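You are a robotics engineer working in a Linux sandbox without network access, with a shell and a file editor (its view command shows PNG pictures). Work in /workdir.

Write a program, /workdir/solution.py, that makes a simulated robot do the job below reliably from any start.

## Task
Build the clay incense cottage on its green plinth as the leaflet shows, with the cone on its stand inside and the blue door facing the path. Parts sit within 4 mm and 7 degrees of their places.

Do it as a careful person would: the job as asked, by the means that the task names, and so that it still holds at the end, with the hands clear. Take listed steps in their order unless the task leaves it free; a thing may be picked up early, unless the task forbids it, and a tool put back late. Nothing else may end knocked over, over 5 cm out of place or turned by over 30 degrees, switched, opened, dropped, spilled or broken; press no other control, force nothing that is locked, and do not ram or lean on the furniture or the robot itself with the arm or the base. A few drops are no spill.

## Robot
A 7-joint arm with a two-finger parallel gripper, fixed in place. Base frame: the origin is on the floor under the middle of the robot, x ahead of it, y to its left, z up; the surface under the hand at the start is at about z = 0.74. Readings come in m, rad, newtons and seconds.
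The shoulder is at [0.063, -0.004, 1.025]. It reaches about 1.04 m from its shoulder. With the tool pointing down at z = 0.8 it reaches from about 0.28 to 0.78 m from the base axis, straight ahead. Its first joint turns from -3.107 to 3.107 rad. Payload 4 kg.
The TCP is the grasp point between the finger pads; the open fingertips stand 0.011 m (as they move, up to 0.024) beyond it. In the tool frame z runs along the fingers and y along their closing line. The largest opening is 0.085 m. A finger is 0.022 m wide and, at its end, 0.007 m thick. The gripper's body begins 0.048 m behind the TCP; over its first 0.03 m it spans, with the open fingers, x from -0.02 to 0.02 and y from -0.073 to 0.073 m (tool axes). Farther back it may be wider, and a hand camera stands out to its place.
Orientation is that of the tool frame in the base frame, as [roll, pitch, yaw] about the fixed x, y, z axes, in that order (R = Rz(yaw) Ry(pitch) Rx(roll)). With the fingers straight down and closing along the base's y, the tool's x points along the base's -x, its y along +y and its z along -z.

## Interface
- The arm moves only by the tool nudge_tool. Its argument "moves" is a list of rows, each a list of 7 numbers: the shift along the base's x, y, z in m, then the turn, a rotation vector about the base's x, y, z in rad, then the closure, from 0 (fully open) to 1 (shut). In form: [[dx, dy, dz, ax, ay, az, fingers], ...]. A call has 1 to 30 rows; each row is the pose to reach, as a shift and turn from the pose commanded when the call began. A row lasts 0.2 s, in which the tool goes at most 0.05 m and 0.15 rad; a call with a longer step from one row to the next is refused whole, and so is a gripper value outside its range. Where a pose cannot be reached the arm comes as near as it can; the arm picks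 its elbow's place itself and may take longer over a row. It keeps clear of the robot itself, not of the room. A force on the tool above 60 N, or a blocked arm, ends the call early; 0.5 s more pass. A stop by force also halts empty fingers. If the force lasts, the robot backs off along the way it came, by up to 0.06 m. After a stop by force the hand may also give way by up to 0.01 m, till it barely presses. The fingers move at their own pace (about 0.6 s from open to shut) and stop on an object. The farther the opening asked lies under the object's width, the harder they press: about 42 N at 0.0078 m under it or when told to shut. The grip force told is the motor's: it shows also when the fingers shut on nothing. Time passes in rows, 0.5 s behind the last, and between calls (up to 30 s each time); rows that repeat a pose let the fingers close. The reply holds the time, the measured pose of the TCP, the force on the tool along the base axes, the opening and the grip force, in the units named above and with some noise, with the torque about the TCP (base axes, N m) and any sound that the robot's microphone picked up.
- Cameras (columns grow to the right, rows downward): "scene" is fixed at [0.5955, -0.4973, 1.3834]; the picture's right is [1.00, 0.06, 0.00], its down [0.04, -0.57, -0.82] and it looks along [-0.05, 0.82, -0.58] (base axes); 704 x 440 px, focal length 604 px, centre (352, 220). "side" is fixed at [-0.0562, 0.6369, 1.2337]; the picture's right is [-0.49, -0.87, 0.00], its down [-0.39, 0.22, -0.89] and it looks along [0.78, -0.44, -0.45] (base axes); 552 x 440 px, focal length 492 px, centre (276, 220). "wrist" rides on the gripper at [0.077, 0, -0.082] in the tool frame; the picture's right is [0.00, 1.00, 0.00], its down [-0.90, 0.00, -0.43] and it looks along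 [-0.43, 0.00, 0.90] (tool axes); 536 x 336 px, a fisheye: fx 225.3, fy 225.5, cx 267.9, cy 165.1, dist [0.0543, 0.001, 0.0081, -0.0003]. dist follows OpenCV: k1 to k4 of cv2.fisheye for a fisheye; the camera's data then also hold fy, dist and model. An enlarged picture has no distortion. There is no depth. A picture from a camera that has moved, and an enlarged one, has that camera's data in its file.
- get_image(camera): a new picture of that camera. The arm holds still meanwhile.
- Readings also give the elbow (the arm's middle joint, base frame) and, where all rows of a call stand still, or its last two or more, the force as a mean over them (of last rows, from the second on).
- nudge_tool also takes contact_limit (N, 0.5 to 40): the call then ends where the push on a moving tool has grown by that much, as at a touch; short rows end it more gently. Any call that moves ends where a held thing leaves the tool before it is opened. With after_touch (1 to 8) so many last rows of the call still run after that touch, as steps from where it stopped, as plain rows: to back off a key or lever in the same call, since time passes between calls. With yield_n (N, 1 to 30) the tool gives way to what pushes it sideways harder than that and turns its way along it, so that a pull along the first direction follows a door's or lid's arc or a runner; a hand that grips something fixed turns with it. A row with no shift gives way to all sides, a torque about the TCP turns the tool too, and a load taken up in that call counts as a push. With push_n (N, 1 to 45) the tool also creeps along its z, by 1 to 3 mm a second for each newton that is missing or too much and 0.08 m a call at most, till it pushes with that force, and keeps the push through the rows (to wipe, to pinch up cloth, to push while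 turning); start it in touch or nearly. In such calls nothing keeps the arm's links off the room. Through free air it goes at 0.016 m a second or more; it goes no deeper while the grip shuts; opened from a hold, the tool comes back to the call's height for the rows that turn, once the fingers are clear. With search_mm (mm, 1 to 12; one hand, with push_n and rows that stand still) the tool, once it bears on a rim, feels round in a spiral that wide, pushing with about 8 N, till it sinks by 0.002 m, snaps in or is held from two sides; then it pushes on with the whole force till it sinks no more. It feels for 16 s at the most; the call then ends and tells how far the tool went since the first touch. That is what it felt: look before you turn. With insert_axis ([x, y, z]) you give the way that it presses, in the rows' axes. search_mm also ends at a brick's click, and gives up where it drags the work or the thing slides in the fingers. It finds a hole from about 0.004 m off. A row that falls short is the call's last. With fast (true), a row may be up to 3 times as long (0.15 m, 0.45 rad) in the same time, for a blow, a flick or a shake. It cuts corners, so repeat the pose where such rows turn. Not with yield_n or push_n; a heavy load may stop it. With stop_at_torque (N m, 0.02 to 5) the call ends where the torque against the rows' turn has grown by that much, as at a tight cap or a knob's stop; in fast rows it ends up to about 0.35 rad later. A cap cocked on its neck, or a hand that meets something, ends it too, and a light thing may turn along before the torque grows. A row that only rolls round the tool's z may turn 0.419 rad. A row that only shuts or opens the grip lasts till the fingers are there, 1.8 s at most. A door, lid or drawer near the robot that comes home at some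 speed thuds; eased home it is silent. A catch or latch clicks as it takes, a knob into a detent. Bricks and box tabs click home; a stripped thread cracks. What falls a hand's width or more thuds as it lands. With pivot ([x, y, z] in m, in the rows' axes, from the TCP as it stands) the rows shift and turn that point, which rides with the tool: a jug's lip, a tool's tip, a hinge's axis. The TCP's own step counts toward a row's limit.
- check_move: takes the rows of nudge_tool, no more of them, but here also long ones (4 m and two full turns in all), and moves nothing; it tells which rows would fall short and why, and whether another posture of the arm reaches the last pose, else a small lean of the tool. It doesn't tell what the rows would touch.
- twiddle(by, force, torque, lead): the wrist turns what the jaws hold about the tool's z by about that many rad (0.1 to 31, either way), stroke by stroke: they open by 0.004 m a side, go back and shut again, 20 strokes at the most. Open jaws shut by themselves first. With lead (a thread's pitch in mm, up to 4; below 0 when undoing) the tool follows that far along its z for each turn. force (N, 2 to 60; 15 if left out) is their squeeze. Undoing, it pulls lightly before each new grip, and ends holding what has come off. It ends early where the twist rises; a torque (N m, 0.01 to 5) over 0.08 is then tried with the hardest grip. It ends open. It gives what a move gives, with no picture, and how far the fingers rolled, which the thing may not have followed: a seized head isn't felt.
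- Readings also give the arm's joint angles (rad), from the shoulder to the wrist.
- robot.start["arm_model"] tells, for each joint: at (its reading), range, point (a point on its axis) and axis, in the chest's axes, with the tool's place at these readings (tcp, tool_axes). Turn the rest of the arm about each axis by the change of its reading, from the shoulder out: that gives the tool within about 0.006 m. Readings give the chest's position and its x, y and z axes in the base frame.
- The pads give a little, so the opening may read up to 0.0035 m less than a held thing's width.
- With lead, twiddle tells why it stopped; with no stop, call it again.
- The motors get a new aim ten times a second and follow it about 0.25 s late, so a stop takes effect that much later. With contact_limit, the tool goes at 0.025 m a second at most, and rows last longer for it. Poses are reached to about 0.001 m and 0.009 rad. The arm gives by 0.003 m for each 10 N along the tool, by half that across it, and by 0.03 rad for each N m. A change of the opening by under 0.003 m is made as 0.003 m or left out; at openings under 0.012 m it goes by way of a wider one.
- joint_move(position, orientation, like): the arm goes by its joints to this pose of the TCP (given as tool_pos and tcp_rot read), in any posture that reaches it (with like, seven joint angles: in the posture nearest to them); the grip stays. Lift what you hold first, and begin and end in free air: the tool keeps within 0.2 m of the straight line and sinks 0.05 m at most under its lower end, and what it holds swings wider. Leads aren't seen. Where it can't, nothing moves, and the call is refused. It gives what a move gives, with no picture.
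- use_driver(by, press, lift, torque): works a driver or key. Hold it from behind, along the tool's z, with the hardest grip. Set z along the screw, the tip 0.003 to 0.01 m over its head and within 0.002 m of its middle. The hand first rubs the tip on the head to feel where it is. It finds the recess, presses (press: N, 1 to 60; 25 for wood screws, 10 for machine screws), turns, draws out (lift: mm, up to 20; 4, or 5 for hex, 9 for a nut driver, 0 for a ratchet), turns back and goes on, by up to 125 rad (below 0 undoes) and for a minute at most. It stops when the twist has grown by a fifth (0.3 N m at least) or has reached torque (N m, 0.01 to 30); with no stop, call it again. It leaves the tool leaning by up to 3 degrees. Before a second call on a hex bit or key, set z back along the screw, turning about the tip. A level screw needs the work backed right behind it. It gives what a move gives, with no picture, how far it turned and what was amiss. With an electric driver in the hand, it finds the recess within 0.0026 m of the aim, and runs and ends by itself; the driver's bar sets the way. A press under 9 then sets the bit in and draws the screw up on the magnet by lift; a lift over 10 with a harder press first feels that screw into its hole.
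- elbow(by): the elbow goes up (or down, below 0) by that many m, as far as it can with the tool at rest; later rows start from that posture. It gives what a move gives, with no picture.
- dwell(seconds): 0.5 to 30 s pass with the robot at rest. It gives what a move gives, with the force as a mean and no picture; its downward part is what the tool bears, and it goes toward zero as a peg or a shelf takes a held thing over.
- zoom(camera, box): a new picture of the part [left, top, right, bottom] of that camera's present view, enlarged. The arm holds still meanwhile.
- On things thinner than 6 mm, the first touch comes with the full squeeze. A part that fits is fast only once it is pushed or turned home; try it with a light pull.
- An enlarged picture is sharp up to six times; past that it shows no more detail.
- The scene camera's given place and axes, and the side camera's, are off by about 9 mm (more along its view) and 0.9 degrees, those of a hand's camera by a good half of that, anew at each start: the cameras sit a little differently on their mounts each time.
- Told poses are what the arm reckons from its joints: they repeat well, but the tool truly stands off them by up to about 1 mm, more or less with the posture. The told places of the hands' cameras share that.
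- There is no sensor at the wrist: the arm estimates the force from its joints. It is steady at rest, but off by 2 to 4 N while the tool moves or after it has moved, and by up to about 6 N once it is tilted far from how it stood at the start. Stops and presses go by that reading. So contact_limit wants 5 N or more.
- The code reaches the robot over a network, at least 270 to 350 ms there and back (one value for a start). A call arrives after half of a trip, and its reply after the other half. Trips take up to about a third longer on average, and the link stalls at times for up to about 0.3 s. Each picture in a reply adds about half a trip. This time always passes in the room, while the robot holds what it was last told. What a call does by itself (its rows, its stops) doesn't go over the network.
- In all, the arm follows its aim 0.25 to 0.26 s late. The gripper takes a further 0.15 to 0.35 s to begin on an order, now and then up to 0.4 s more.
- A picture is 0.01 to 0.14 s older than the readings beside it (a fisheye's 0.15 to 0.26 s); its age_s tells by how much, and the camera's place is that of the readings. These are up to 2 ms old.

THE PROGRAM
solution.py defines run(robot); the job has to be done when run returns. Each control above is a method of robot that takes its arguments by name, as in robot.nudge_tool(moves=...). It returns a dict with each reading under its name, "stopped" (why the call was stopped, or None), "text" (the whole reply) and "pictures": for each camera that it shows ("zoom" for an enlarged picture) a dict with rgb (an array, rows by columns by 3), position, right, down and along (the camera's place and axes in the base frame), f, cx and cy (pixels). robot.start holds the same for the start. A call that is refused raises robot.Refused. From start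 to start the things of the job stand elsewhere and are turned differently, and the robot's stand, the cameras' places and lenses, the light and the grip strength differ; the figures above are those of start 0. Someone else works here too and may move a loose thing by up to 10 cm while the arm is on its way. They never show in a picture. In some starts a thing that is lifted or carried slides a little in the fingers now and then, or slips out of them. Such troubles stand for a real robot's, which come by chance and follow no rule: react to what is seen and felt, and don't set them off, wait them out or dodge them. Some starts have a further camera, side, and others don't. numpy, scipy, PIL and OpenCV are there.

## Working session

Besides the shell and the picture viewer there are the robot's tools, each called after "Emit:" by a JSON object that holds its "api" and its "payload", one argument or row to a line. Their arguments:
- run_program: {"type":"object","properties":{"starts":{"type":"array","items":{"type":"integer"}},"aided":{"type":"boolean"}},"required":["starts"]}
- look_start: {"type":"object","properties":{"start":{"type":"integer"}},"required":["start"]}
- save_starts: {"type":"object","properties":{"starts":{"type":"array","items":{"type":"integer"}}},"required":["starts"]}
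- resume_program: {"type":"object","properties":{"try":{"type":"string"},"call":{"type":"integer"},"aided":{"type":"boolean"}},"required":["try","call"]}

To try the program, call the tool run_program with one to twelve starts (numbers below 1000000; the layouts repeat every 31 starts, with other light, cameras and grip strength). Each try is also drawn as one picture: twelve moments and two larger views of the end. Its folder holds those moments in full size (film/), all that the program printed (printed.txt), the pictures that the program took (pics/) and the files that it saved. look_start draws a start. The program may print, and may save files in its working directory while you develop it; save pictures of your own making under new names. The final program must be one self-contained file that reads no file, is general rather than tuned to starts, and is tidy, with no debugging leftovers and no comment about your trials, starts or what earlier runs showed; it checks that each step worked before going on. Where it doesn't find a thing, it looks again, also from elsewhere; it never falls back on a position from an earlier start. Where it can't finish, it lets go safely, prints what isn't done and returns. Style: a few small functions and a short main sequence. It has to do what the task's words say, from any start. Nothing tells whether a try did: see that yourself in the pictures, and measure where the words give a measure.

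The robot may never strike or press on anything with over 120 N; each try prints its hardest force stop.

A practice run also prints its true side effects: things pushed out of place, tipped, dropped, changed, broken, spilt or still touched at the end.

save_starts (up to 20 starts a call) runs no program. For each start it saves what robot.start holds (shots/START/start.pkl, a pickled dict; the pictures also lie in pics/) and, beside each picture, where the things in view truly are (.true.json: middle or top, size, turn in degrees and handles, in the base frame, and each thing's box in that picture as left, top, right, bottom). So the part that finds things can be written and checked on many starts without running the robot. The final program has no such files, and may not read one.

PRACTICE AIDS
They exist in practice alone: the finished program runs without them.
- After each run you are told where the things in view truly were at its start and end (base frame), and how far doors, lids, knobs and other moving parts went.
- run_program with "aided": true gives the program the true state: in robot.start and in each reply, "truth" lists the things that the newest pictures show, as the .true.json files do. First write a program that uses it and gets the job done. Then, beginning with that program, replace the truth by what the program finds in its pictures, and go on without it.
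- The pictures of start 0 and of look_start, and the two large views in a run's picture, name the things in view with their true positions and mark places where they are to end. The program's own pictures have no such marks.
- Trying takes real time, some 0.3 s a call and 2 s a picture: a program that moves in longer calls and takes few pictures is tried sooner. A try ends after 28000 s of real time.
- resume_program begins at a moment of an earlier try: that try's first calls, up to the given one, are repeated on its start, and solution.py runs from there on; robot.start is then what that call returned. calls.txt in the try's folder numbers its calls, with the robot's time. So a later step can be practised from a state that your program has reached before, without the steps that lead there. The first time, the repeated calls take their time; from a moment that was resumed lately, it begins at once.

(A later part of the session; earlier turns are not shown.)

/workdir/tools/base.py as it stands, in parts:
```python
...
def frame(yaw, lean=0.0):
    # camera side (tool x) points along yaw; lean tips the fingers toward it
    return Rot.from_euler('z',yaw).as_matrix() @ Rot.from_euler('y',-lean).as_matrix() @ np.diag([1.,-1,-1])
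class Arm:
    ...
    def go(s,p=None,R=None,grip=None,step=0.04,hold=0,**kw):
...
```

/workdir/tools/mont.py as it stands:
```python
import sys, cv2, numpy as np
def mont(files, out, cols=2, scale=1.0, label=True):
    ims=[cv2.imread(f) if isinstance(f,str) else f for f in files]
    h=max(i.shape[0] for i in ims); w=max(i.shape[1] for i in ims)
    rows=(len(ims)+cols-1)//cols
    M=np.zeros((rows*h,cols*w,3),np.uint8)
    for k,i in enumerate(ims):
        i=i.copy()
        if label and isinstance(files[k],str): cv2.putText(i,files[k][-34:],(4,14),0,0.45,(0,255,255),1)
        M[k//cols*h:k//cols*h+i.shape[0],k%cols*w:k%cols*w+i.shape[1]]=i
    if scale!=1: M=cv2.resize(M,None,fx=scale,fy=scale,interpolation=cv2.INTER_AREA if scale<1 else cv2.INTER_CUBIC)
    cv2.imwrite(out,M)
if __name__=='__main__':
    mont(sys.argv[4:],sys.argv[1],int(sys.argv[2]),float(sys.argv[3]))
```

View /workdir/tmp/a.png

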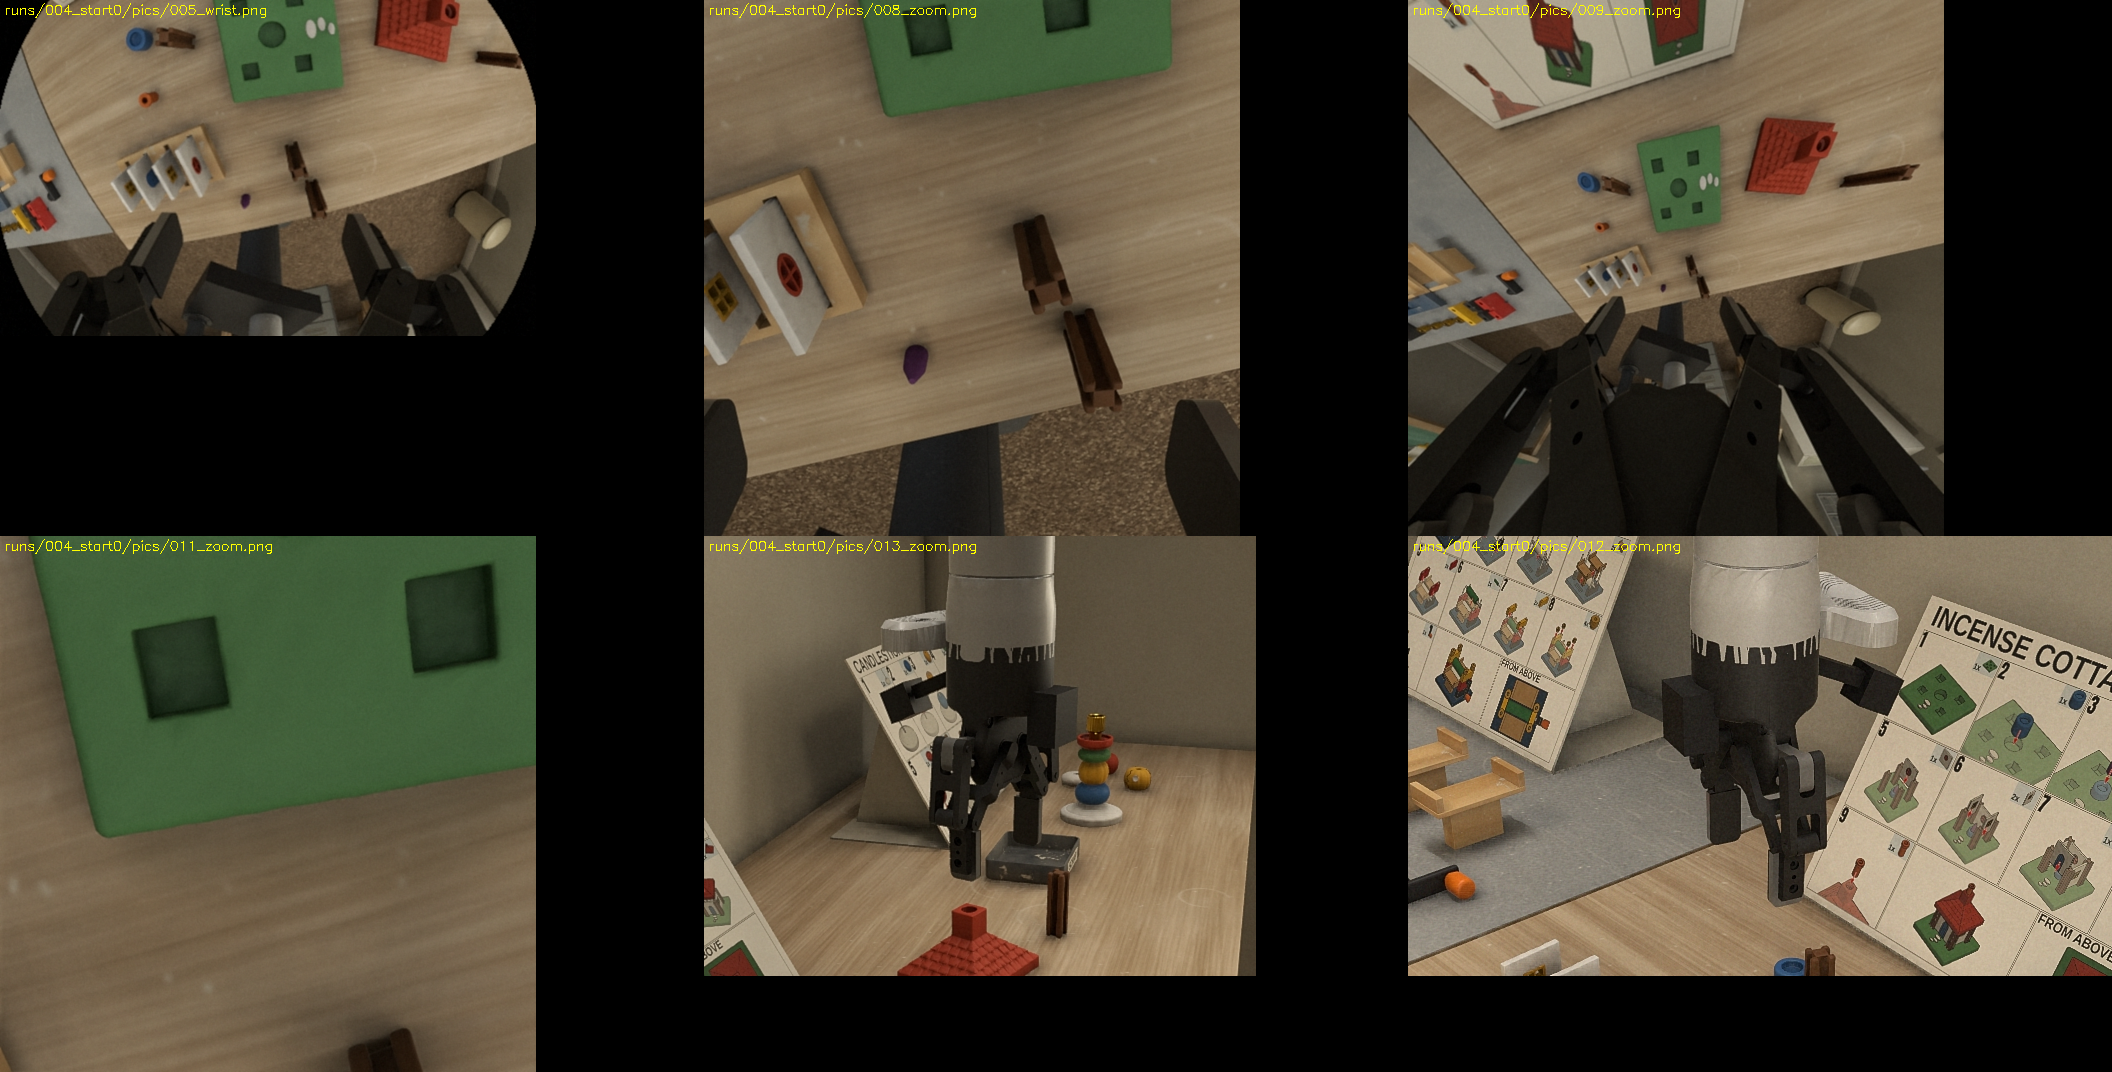

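View /workdir/runs/004_start0/film.png

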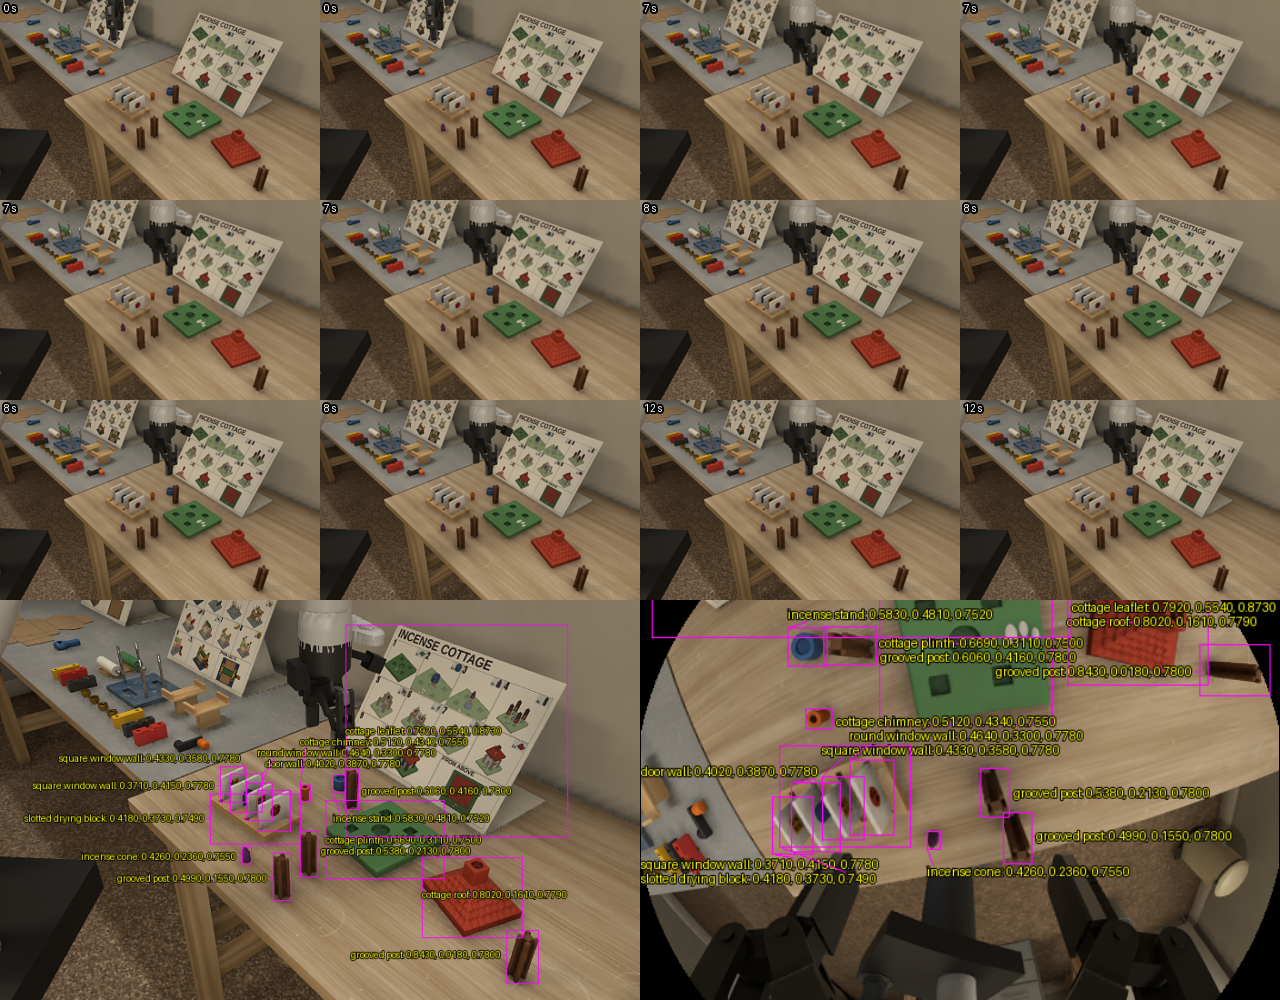

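```bash
cd /workdir; cat >> tools/base.py <<'E'
CAM_T=np.array([0.077,0,-0.081])
def box_for(cam_p,cam_R,target,radius):
    """fisheye box about a ball"""
    v=cam_R.T@(np.array(target)-cam_p); d=np.linalg.norm(v)
    th=np.arccos(v[2]/d); u=v[:2]/max(np.linalg.norm(v[:2]),1e-9)*th*(1+0.0543*th*th)*225.4+[267.9,165.1]
    h=225.4*radius/d
    return [float(max(0,u[0]-h)),float(max(0,u[1]-h)),float(min(536,u[0]+h)),float(min(336,u[1]+h))]
E
cat tools/base.py > solution.py; cat >> solution.py <<'E'
def run(robot):
    a=Arm(robot)
    w=robot.start['pictures']['wrist']
    Rc=a.mR.T@np.column_stack([w['right'],w['down'],w['along']]); tc=a.mR.T@(w['position']-a.mp)
    T=robot.start['truth']; shots=[]
    def get(n,i=0): return np.array([t for t in T if n in t['name']][i]['centre'])
    def shot(tag,target,rad,yaw,lean,dist,off=0.0):
        # camera looks at target; off = angle above the optical axis
        R=frame(yaw,lean); d=R@Rc@np.array([0,-np.sin(off),np.cos(off)])
        p=target-d*dist-R@tc
        W=p-0.3095*R[:,2]-[0.06,0,1.025]
        print(tag,p,np.linalg.norm(W))
        if np.linalg.norm(W)>0.73 or p[2]<0.855: print('skip'); return
        a.go(p,R,hold=1)
        r=robot.zoom(camera='wrist',box=box_for(a.mp+a.mR@tc,a.mR@Rc,target,rad))
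        shots.append(dict(tag=tag,pic=r['pictures']['zoom'],mp=a.mp,mR=a.mR,q=a.last['joint angles']))
    a.go([0.5,0.25,1.03],frame(np.pi-1.4))
    P=get('plinth')+[0,0,0.01]
    for yaw,lean,dist,off in [(2.2,0,0.25,0.1),(1.3,0,0.22,0.3),(0.5,0,0.2,0.44),(0.5,0.3,0.22,0.2),(0.5,0.45,0.22,0.0),(0.5,0.45,0.32,0.0),(-0.5,0.1,0.22,0.3),(-1.3,0,0.22,0.2),(-2.0,0,0.24,0)]:
        shot('plinth',P,0.09,yaw,lean,dist,off)
    P=get('post',3)
    for yaw,lean,dist,off in [(-1.0,0,0.2,0.44),(0.3,0,0.2,0.44),(0.3,0,0.24,-0.3),(1.3,0,0.24,-0.3)]:
        shot('post',P,0.045 if off<0 else 0.03,yaw,lean,dist,off)
    P=get('cone')
    for yaw,lean,dist,off in [(1.3,0,0.2,0.44),(0.3,-0.3,0.27,-0.2),(-1,-0.3,0.27,-0.2)]:
        shot('cone',P,0.025,yaw,lean,dist,off)
    P=get('drying')+[0,0,0.03]
    for yaw,lean,dist,off in [(-0.733,0,0.2,0.44),(-0.733,0,0.24,-0.3),(0.84,0,0.2,0.44),(2.4,0,0.24,-0.3)]:
        shot('walls',P,0.09,yaw,lean,dist,off)
    P=get('chimney')
    for yaw,lean,dist,off in [(2.4,0,0.2,0.44),(2.4,-0.3,0.27,-0.2)]:
        shot('chimney',P,0.025,yaw,lean,dist,off)
    P=get('stand')
    for yaw,lean,dist,off in [(2.4,-0.3,0.27,-0.2),(2.0,0,0.2,0.44)]:
        shot('stand',P,0.028,yaw,lean,dist,off)
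    a.go([0.55,0.3,0.95],frame(0.5,0.2))
    P=get('roof')
    for yaw,lean,dist,off in [(0.2,0.45,0.22,0.0),(0.2,0.45,0.22,0.35),(1.2,0.3,0.24,0.5)]:
        shot('roof',P,0.085,yaw,lean,dist,off)
    pickle.dump(dict(shots=shots,truth=T),open('data.pkl','wb'))
E
```

```text
(no output)
```

Emit:
{"api": "run_program", "payload": {
  "starts": [0],
  "aided": true
}}

```text
start 0: the program ran to its end; ended at 78 s after 54 calls; force stops 0; side effects: none; picture: runs/005_start0/film.png
truly, at the start (base frame, m): cottage plinth middle [0.669, 0.311, 0.75], turned 38.0 degrees; grooved post middle [0.843, 0.018, 0.78], turned -61.0 degrees; grooved post middle [0.538, 0.213, 0.78], turned 139.0 degrees; grooved post middle [0.606, 0.416, 0.78], turned -159.0 degrees; grooved post middle [0.499, 0.155, 0.78], turned -56.0 degrees; square window wall middle [0.371, 0.415, 0.778], turned 48.0 degrees; door wall middle [0.402, 0.387, 0.778], turned 48.0 degrees; square window wall middle [0.433, 0.358, 0.778], turned 48.0 degrees; round window wall middle [0.464, 0.33, 0.778], turned 48.0 degrees; incense stand middle [0.583, 0.481, 0.752], turned -56.0 degrees; incense cone middle [0.426, 0.236, 0.755], turned -88.0 degrees; cottage roof middle [0.802, 0.161, 0.779], turned -64.0 degrees; cottage chimney middle [0.512, 0.434, 0.755], turned -65.0 degrees; slotted drying block middle [0.418, 0.373, 0.749], turned -42.0 degrees
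truly, at the end (base frame, m): cottage plinth middle [0.669, 0.311, 0.75], turned 38.0 degrees; grooved post middle [0.843, 0.018, 0.78], turned -61.0 degrees; grooved post middle [0.538, 0.213, 0.78], turned 139.0 degrees; grooved post middle [0.606, 0.416, 0.78], turned -159.0 degrees; grooved post middle [0.499, 0.155, 0.78], turned -56.0 degrees; square window wall middle [0.371, 0.415, 0.778], turned 48.0 degrees; door wall middle [0.402, 0.387, 0.778], turned 48.0 degrees; square window wall middle [0.433, 0.358, 0.778], turned 48.0 degrees; round window wall middle [0.464, 0.33, 0.778], turned 48.0 degrees; incense stand middle [0.583, 0.481, 0.752], turned -56.0 degrees; incense cone middle [0.426, 0.236, 0.755], turned -88.0 degrees; cottage roof middle [0.802, 0.161, 0.779], turned -64.0 degrees; cottage chimney middle [0.512, 0.434, 0.755], turned -65.0 degrees; scrap tray middle [1.05, -0.081, 0.755], turned -45.0 degrees

go 10 err [-0.0007  0.0001  0.    ] [ 0.0019 -0.0029 -0.0011] None F [-0.8, 0.8, -1.0] open 0.0851 q [0.539, 0.707, 0.679, 1.684, -0.728, 1.187, -0.56] t 45.0 [] 2.48
walls [0.3622 0.424  0.898 ] 0.5516859411697735
go 9 err [-0.0003  0.0002  0.    ] [-0.0018 -0.0011 -0.    ] None F [1.1, -0.3, 0.9] open 0.0851 q [1.377, 0.712, 0.742, 1.482, -0.506, 1.145, -1.278] t 48.2 [] 2.56
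walls [0.4825 0.3158 0.8748] 0.5509912968515455
go 5 err [ 0.0006 -0.0001 -0.    ] [ 0.0009  0.0019 -0.002 ] None F [1.0, -0.8, -0.2] open 0.0851 q [1.047, 0.756, 0.721, 1.484, -0.532, 1.107, -0.953] t 50.7 [] 1.75
walls [0.3672 0.3171 0.898 ] 0.47769249519582885
go 12 err [0.0002 0.0001 0.0007] [ 0.004  -0.0015  0.002 ] None F [1.3, 1.7, 0.7] open 0.0851 q [1.035, 0.482, 0.34, 1.763, -0.195, 0.929, 0.229] t 54.5 [] 2.98
walls [0.354  0.4308 0.8748] 0.5453170204029194
go 12 err [-0.0002  0.0002  0.0001] [ 0.0003 -0.0003 -0.002 ] None F [0.9, 0.6, 0.6] open 0.0851 q [0.918, 0.667, -0.087, 1.485, 0.063, 0.993, 1.377] t 58.3 [] 1.77
chimney [0.5674 0.3826 0.874 ] 0.6549096938571364
go 6 err [-0.0001 -0.0004 -0.0003] [0.0009 0.0019 0.    ] None F [2.1, -0.4, 0.4] open 0.0851 q [0.611, 0.927, -0.079, 0.953, 0.065, 1.264, 1.721] t 61.0 [] 2.05
chimney [0.4217 0.5157 0.8588] 0.660961254025423
go 5 err [-0.0006  0.0001 -0.0001] [ 0.0039 -0.0009 -0.0029] None F [1.7, 0.4, 0.4] open 0.0851 q [1.131, 0.983, 0.086, 0.923, 0.225, 1.318, 1.25] t 63.6 [] 1.34
stand [0.4927 0.5627 0.8558] 0.7344533858203834
skip
stand [0.614  0.4121 0.871 ] 0.7077157241429393
go 6 err [-0.0001 -0.0003 -0.0001] [-0.0011  0.0024  0.    ] None F [0.2, 0.1, 0.4] open 0.0851 q [0.637, 1.115, -0.003, 0.55, 0.002, 1.478, 1.363] t 66.2 [] 1.1
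go 11 err [-0.0007 -0.0001  0.    ] [ 0.0024 -0.0032 -0.0009] None F [1.6, 1.9, 1.8] open 0.0851 q [0.756, 0.569, 0.332, 1.438, -0.218, 0.962, 0.115] t 69.8 [] 1.72
roof [0.7677 0.1547 0.8929] 0.6077184690777466
go 7 err [ 0.0004 -0.0001 -0.0005] [-0.002   0.0027 -0.0017] None F [1.4, 0.2, 0.6] open 0.0851 q [0.386, 0.836, 0.34, 1.213, -0.386, 0.698, 0.232] t 72.2 [] 1.27
roof [0.6938 0.1397 0.8791] 0.531292145806183
go 2 err [-0.      0.0001  0.0001] [-0.0018  0.0017  0.0003] None F [2.6, 0.3, 0.2] open 0.0851 q [0.4, 0.695, 0.295, 1.553, -0.389, 0.49, 0.293] t 74.0 [] 1.25
roof [0.7533 0.0375 0.904 ] 0.684575757713053
go 8 err [-0.0006 -0.      0.0003] [ 0.0013 -0.0021 -0.0015] None F [-1.3, 0.0, -0.8] open 0.0851 q [-0.098, 0.991, -0.068, 0.763, -0.239, 1.3, 1.316] t 77.1 [] 2.52
```

```bash
cd /workdir; D=$(ls -d runs/* | tail -1); cat $D/printed.txt | cut -c1-220; ls $D; python3 tools/mont.py tmp/a.png 4 0.9 $(ls $D/pics/*zoom.png | head -12); python3 tools/mont.py tmp/b.png 4 0.9 $(ls $D/pics/*zoom.png | tail -n +13)
```

```text
go 10 err [ 0.0001 -0.0002  0.0002] [-0.0006  0.0035 -0.0036] None F [0.5, 0.8, 0.8] open 0.0851 q [0.682, 0.494, 0.286, 1.269, -0.138, 1.401, 1.335] t 2.7 [] 1.1
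plinth [0.6638 0.317  0.9145] 0.7103707263103399
go 6 err [ 0.0001 -0.0001 -0.0002] [ 0.0042  0.0011 -0.001 ] None F [0.1, 0.0, 0.8] open 0.0851 q [0.515, 1.059, 0.145, 0.534, -0.129, 1.552, 1.759] t 4.9 [] 0.93
plinth [0.6564 0.268  0.8968] 0.6785215656976931
go 7 err [ 0.0001 -0.0001  0.0004] [ 0.0018 -0.0011  0.002 ] None F [-0.4, 0.8, 1.6] open 0.0851 q [0.531, 0.965, 0.318, 0.812, -0.265, 1.395, 1.004] t 7.7 [] 1.13
plinth [0.6024 0.2752 0.879 ] 0.629845430489404
go 6 err [0.0002 0.0004 0.0003] [ 0.0051 -0.0018 -0.003 ] None F [-0.3, 0.4, 0.9] open 0.0851 q [0.691, 0.874, 0.496, 1.112, -0.4, 1.241, 0.274] t 10.4 [] 1.25
plinth [0.6148 0.2821 0.8798] 0.5519242014553614
go 3 err [-0.0003  0.0002  0.    ] [ 0.0005 -0.002   0.0008] None F [0.2, 1.1, 0.8] open 0.0851 q [0.726, 0.717, 0.45, 1.478, -0.475, 0.74, 0.393] t 12.4 [] 1.4
plinth [0.6381 0.2948 0.8739] 0.5299440811859586
go 2 err [-0.0004 -0.0004  0.0004] [-0.0017  0.0002  0.0003] None F [1.3, 0.9, 0.5] open 0.0851 q [0.688, 0.709, 0.372, 1.562, -0.55, 0.508, 0.476] t 14.2 [] 1.31
plinth [0.6373 0.2947 0.9739] 0.5617814223363061
go 3 err [-0.0005 -0.0004  0.0006] [-0.0017  0.0002  0.0003] None F [2.3, -0.5, 1.0] open 0.0851 q [0.761, 0.592, 0.497, 1.433, -0.461, 0.763, 0.374] t 16.3 [] 0.89
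plinth [0.6182 0.3395 0.8916] 0.6618017456016921
go 8 err [ 0.      0.0002 -0.0002] [-0.0035  0.0031  0.0035] None F [1.0, 1.3, 0.3] open 0.0851 q [0.871, 0.995, 0.775, 0.923, -0.56, 1.353, -0.782] t 19.3 [] 1.69
plinth [0.6634 0.3336 0.8925] 0.711802370334128
go 6 err [-0.0002 -0.0001  0.0004] [-0.0043  0.0005  0.002 ] None F [2.1, -1.1, 1.3] open 0.0851 q [0.675, 1.147, 0.81, 0.524, -0.717, 1.614, -1.604] t 21.9 [] 1.93
plinth [0.6585 0.2865 0.8959] 0.687594648654022
go 5 err [-0.0002 -0.0002  0.0004] [-0.0007 -0.0014 -0.    ] None F [0.6, 1.5, 0.5] open 0.0851 q [0.717, 1.082, 0.925, 0.759, -0.782, 1.543, -2.135] t 24.3 [] 1.01
post [0.4586 0.2189 0.899 ] 0.4903706415458408
go 8 err [-0.0004  0.0005  0.    ] [-0.002  -0.0006  0.003 ] None F [0.7, 1.0, 1.5] open 0.0851 q [1.037, 0.597, 0.822, 1.726, -0.494, 1.038, -1.04] t 27.4 [] 2.23
post [0.4266 0.1332 0.899 ] 0.43108200925014534
go 10 err [-0.0001  0.0007 -0.0001] [-0.0021  0.0014 -0.001 ] None F [2.5, 1.2, 0.6] open 0.0851 q [0.726, 0.4, 0.508, 1.93, -0.246, 0.874, 0.204] t 30.8 [] 1.59
post [0.5812 0.1811 0.8758] 0.5745290054365098
go 5 err [-0.0006 -0.0004 -0.0007] [-0.0027  0.0034 -0.003 ] None F [0.4, -0.1, -1.1] open 0.0851 q [0.593, 0.752, 0.473, 1.375, -0.354, 1.101, 0.229] t 33.2 [] 1.36
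post [0.5214 0.2382 0.8758] 0.5434856631223888
go 8 err [-0.0009  0.0003 -0.0003] [-0.0034 -0.0049 -0.002 ] None F [0.8, 0.8, -0.1] open 0.0851 q [0.611, 0.656, 0.218, 1.508, -0.154, 0.991, 0.948] t 36.3 [] 2.25
cone [0.4053 0.1633 0.874 ] 0.4135350481761936
go 4 err [-0.0007  0.0007  0.0004] [ 0.0011  0.0003 -0.002 ] None F [0.2, -0.4, 1.0] open 0.0851 q [0.595, 0.403, 0.204, 1.986, -0.117, 0.763, 0.977] t 38.5 [] 1.34
cone [0.5422 0.2727 0.8588] 0.6564751960060501
go 8 err [-0.0001 -0.0001  0.0005] [-0.0027 -0.0029  0.0011] None F [1.1, -0.1, 0.8] open 0.0851 q [0.651, 0.99, 0.424, 0.956, -0.363, 1.557, 0.01] t 41.6 [] 2.14
cone [0.4924 0.1339 0.8588] 0.5021659324576596
go 10 err [-0.0007  0.0001  0.    ] [ 0.0019 -0.0029 -0.0011] None F [-0.8, 0.8, -1.0] open 0.0851 q [0.539, 0.707, 0.679, 1.684, -0.728, 1.187, -0.56] t 45.0 [] 2.48
walls [0.3622 0.424  0.898 ] 0.5516859411697735
go 9 err [-0.0003  0.0002  0.    ] [-0.0018 -0.0011 -0.    ] None F [1.1, -0.3, 0.9] open 0.0851 q [1.377, 0.712, 0.742, 1.482, -0.506, 1.145, -1.278] t 48.2 [] 2.56
walls [0.4825 0.3158 0.8748] 0.5509912968515455
go 5 err [ 0.0006 -0.0001 -0.    ] [ 0.0009  0.0019 -0.002 ] None F [1.0, -0.8, -0.2] open 0.0851 q [1.047, 0.756, 0.721, 1.484, -0.532, 1.107, -0.953] t 50.7 [] 1.75
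walls [0.3672 0.3171 0.898 ] 0.47769249519582885
go 12 err [0.0002 0.0001 0.0007] [ 0.004  -0.0015  0.002 ] None F [1.3, 1.7, 0.7] open 0.0851 q [1.035, 0.482, 0.34, 1.763, -0.195, 0.929, 0.229] t 54.5 [] 2.98
walls [0.354  0.4308 0.8748] 0.5453170204029194
go 12 err [-0.0002  0.0002  0.0001] [ 0.0003 -0.0003 -0.002 ] None F [0.9, 0.6, 0.6] open 0.0851 q [0.918, 0.667, -0.087, 1.485, 0.063, 0.993, 1.377] t 58.3 [] 1.77
chimney [0.5674 0.3826 0.874 ] 0.6549096938571364
go 6 err [-0.0001 -0.0004 -0.0003] [0.0009 0.0019 0.    ] None F [2.1, -0.4, 0.4] open 0.0851 q [0.611, 0.927, -0.079, 0.953, 0.065, 1.264, 1.721] t 61.0 [] 2.05
chimney [0.4217 0.5157 0.8588] 0.660961254025423
go 5 err [-0.0006  0.0001 -0.0001] [ 0.0039 -0.0009 -0.0029] None F [1.7, 0.4, 0.4] open 0.0851 q [1.131, 0.983, 0.086, 0.923, 0.225, 1.318, 1.25] t 63.6 [] 1.34
stand [0.4927 0.5627 0.8558] 0.7344533858203834
skip
stand [0.614  0.4121 0.871 ] 0.7077157241429393
go 6 err [-0.0001 -0.0003 -0.0001] [-0.0011  0.0024  0.    ] None F [0.2, 0.1, 0.4] open 0.0851 q [0.637, 1.115, -0.003, 0.55, 0.002, 1.478, 1.363] t 66.2 [] 1.1
go 11 err [-0.0007 -0.0001  0.    ] [ 0.0024 -0.0032 -0.0009] None F [1.6, 1.9, 1.8] open 0.0851 q [0.756, 0.569, 0.332, 1.438, -0.218, 0.962, 0.115] t 69.8 [] 1.72
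roof [0.7677 0.1547 0.8929] 0.6077184690777466
go 7 err [ 0.0004 -0.0001 -0.0005] [-0.002   0.0027 -0.0017] None F [1.4, 0.2, 0.6] open 0.0851 q [0.386, 0.836, 0.34, 1.213, -0.386, 0.698, 0.232] t 72.2 [] 1.27
roof [0.6938 0.1397 0.8791] 0.531292145806183
go 2 err [-0.      0.0001  0.0001] [-0.0018  0.0017  0.0003] None F [2.6, 0.3, 0.2] open 0.0851 q [0.4, 0.695, 0.295, 1.553, -0.389, 0.49, 0.293] t 74.0 [] 1.25
roof [0.7533 0.0375 0.904 ] 0.684575757713053
go 8 err [-0.0006 -0.      0.0003] [ 0.0013 -0.0021 -0.0015] None F [-1.3, 0.0, -0.8] open 0.0851 q [-0.098, 0.991, -0.068, 0.763, -0.239, 1.3, 1.316] t 77.1 [] 2.52
calls.txt
data.pkl
film
film.png
pics
printed.txt
solution.py
```

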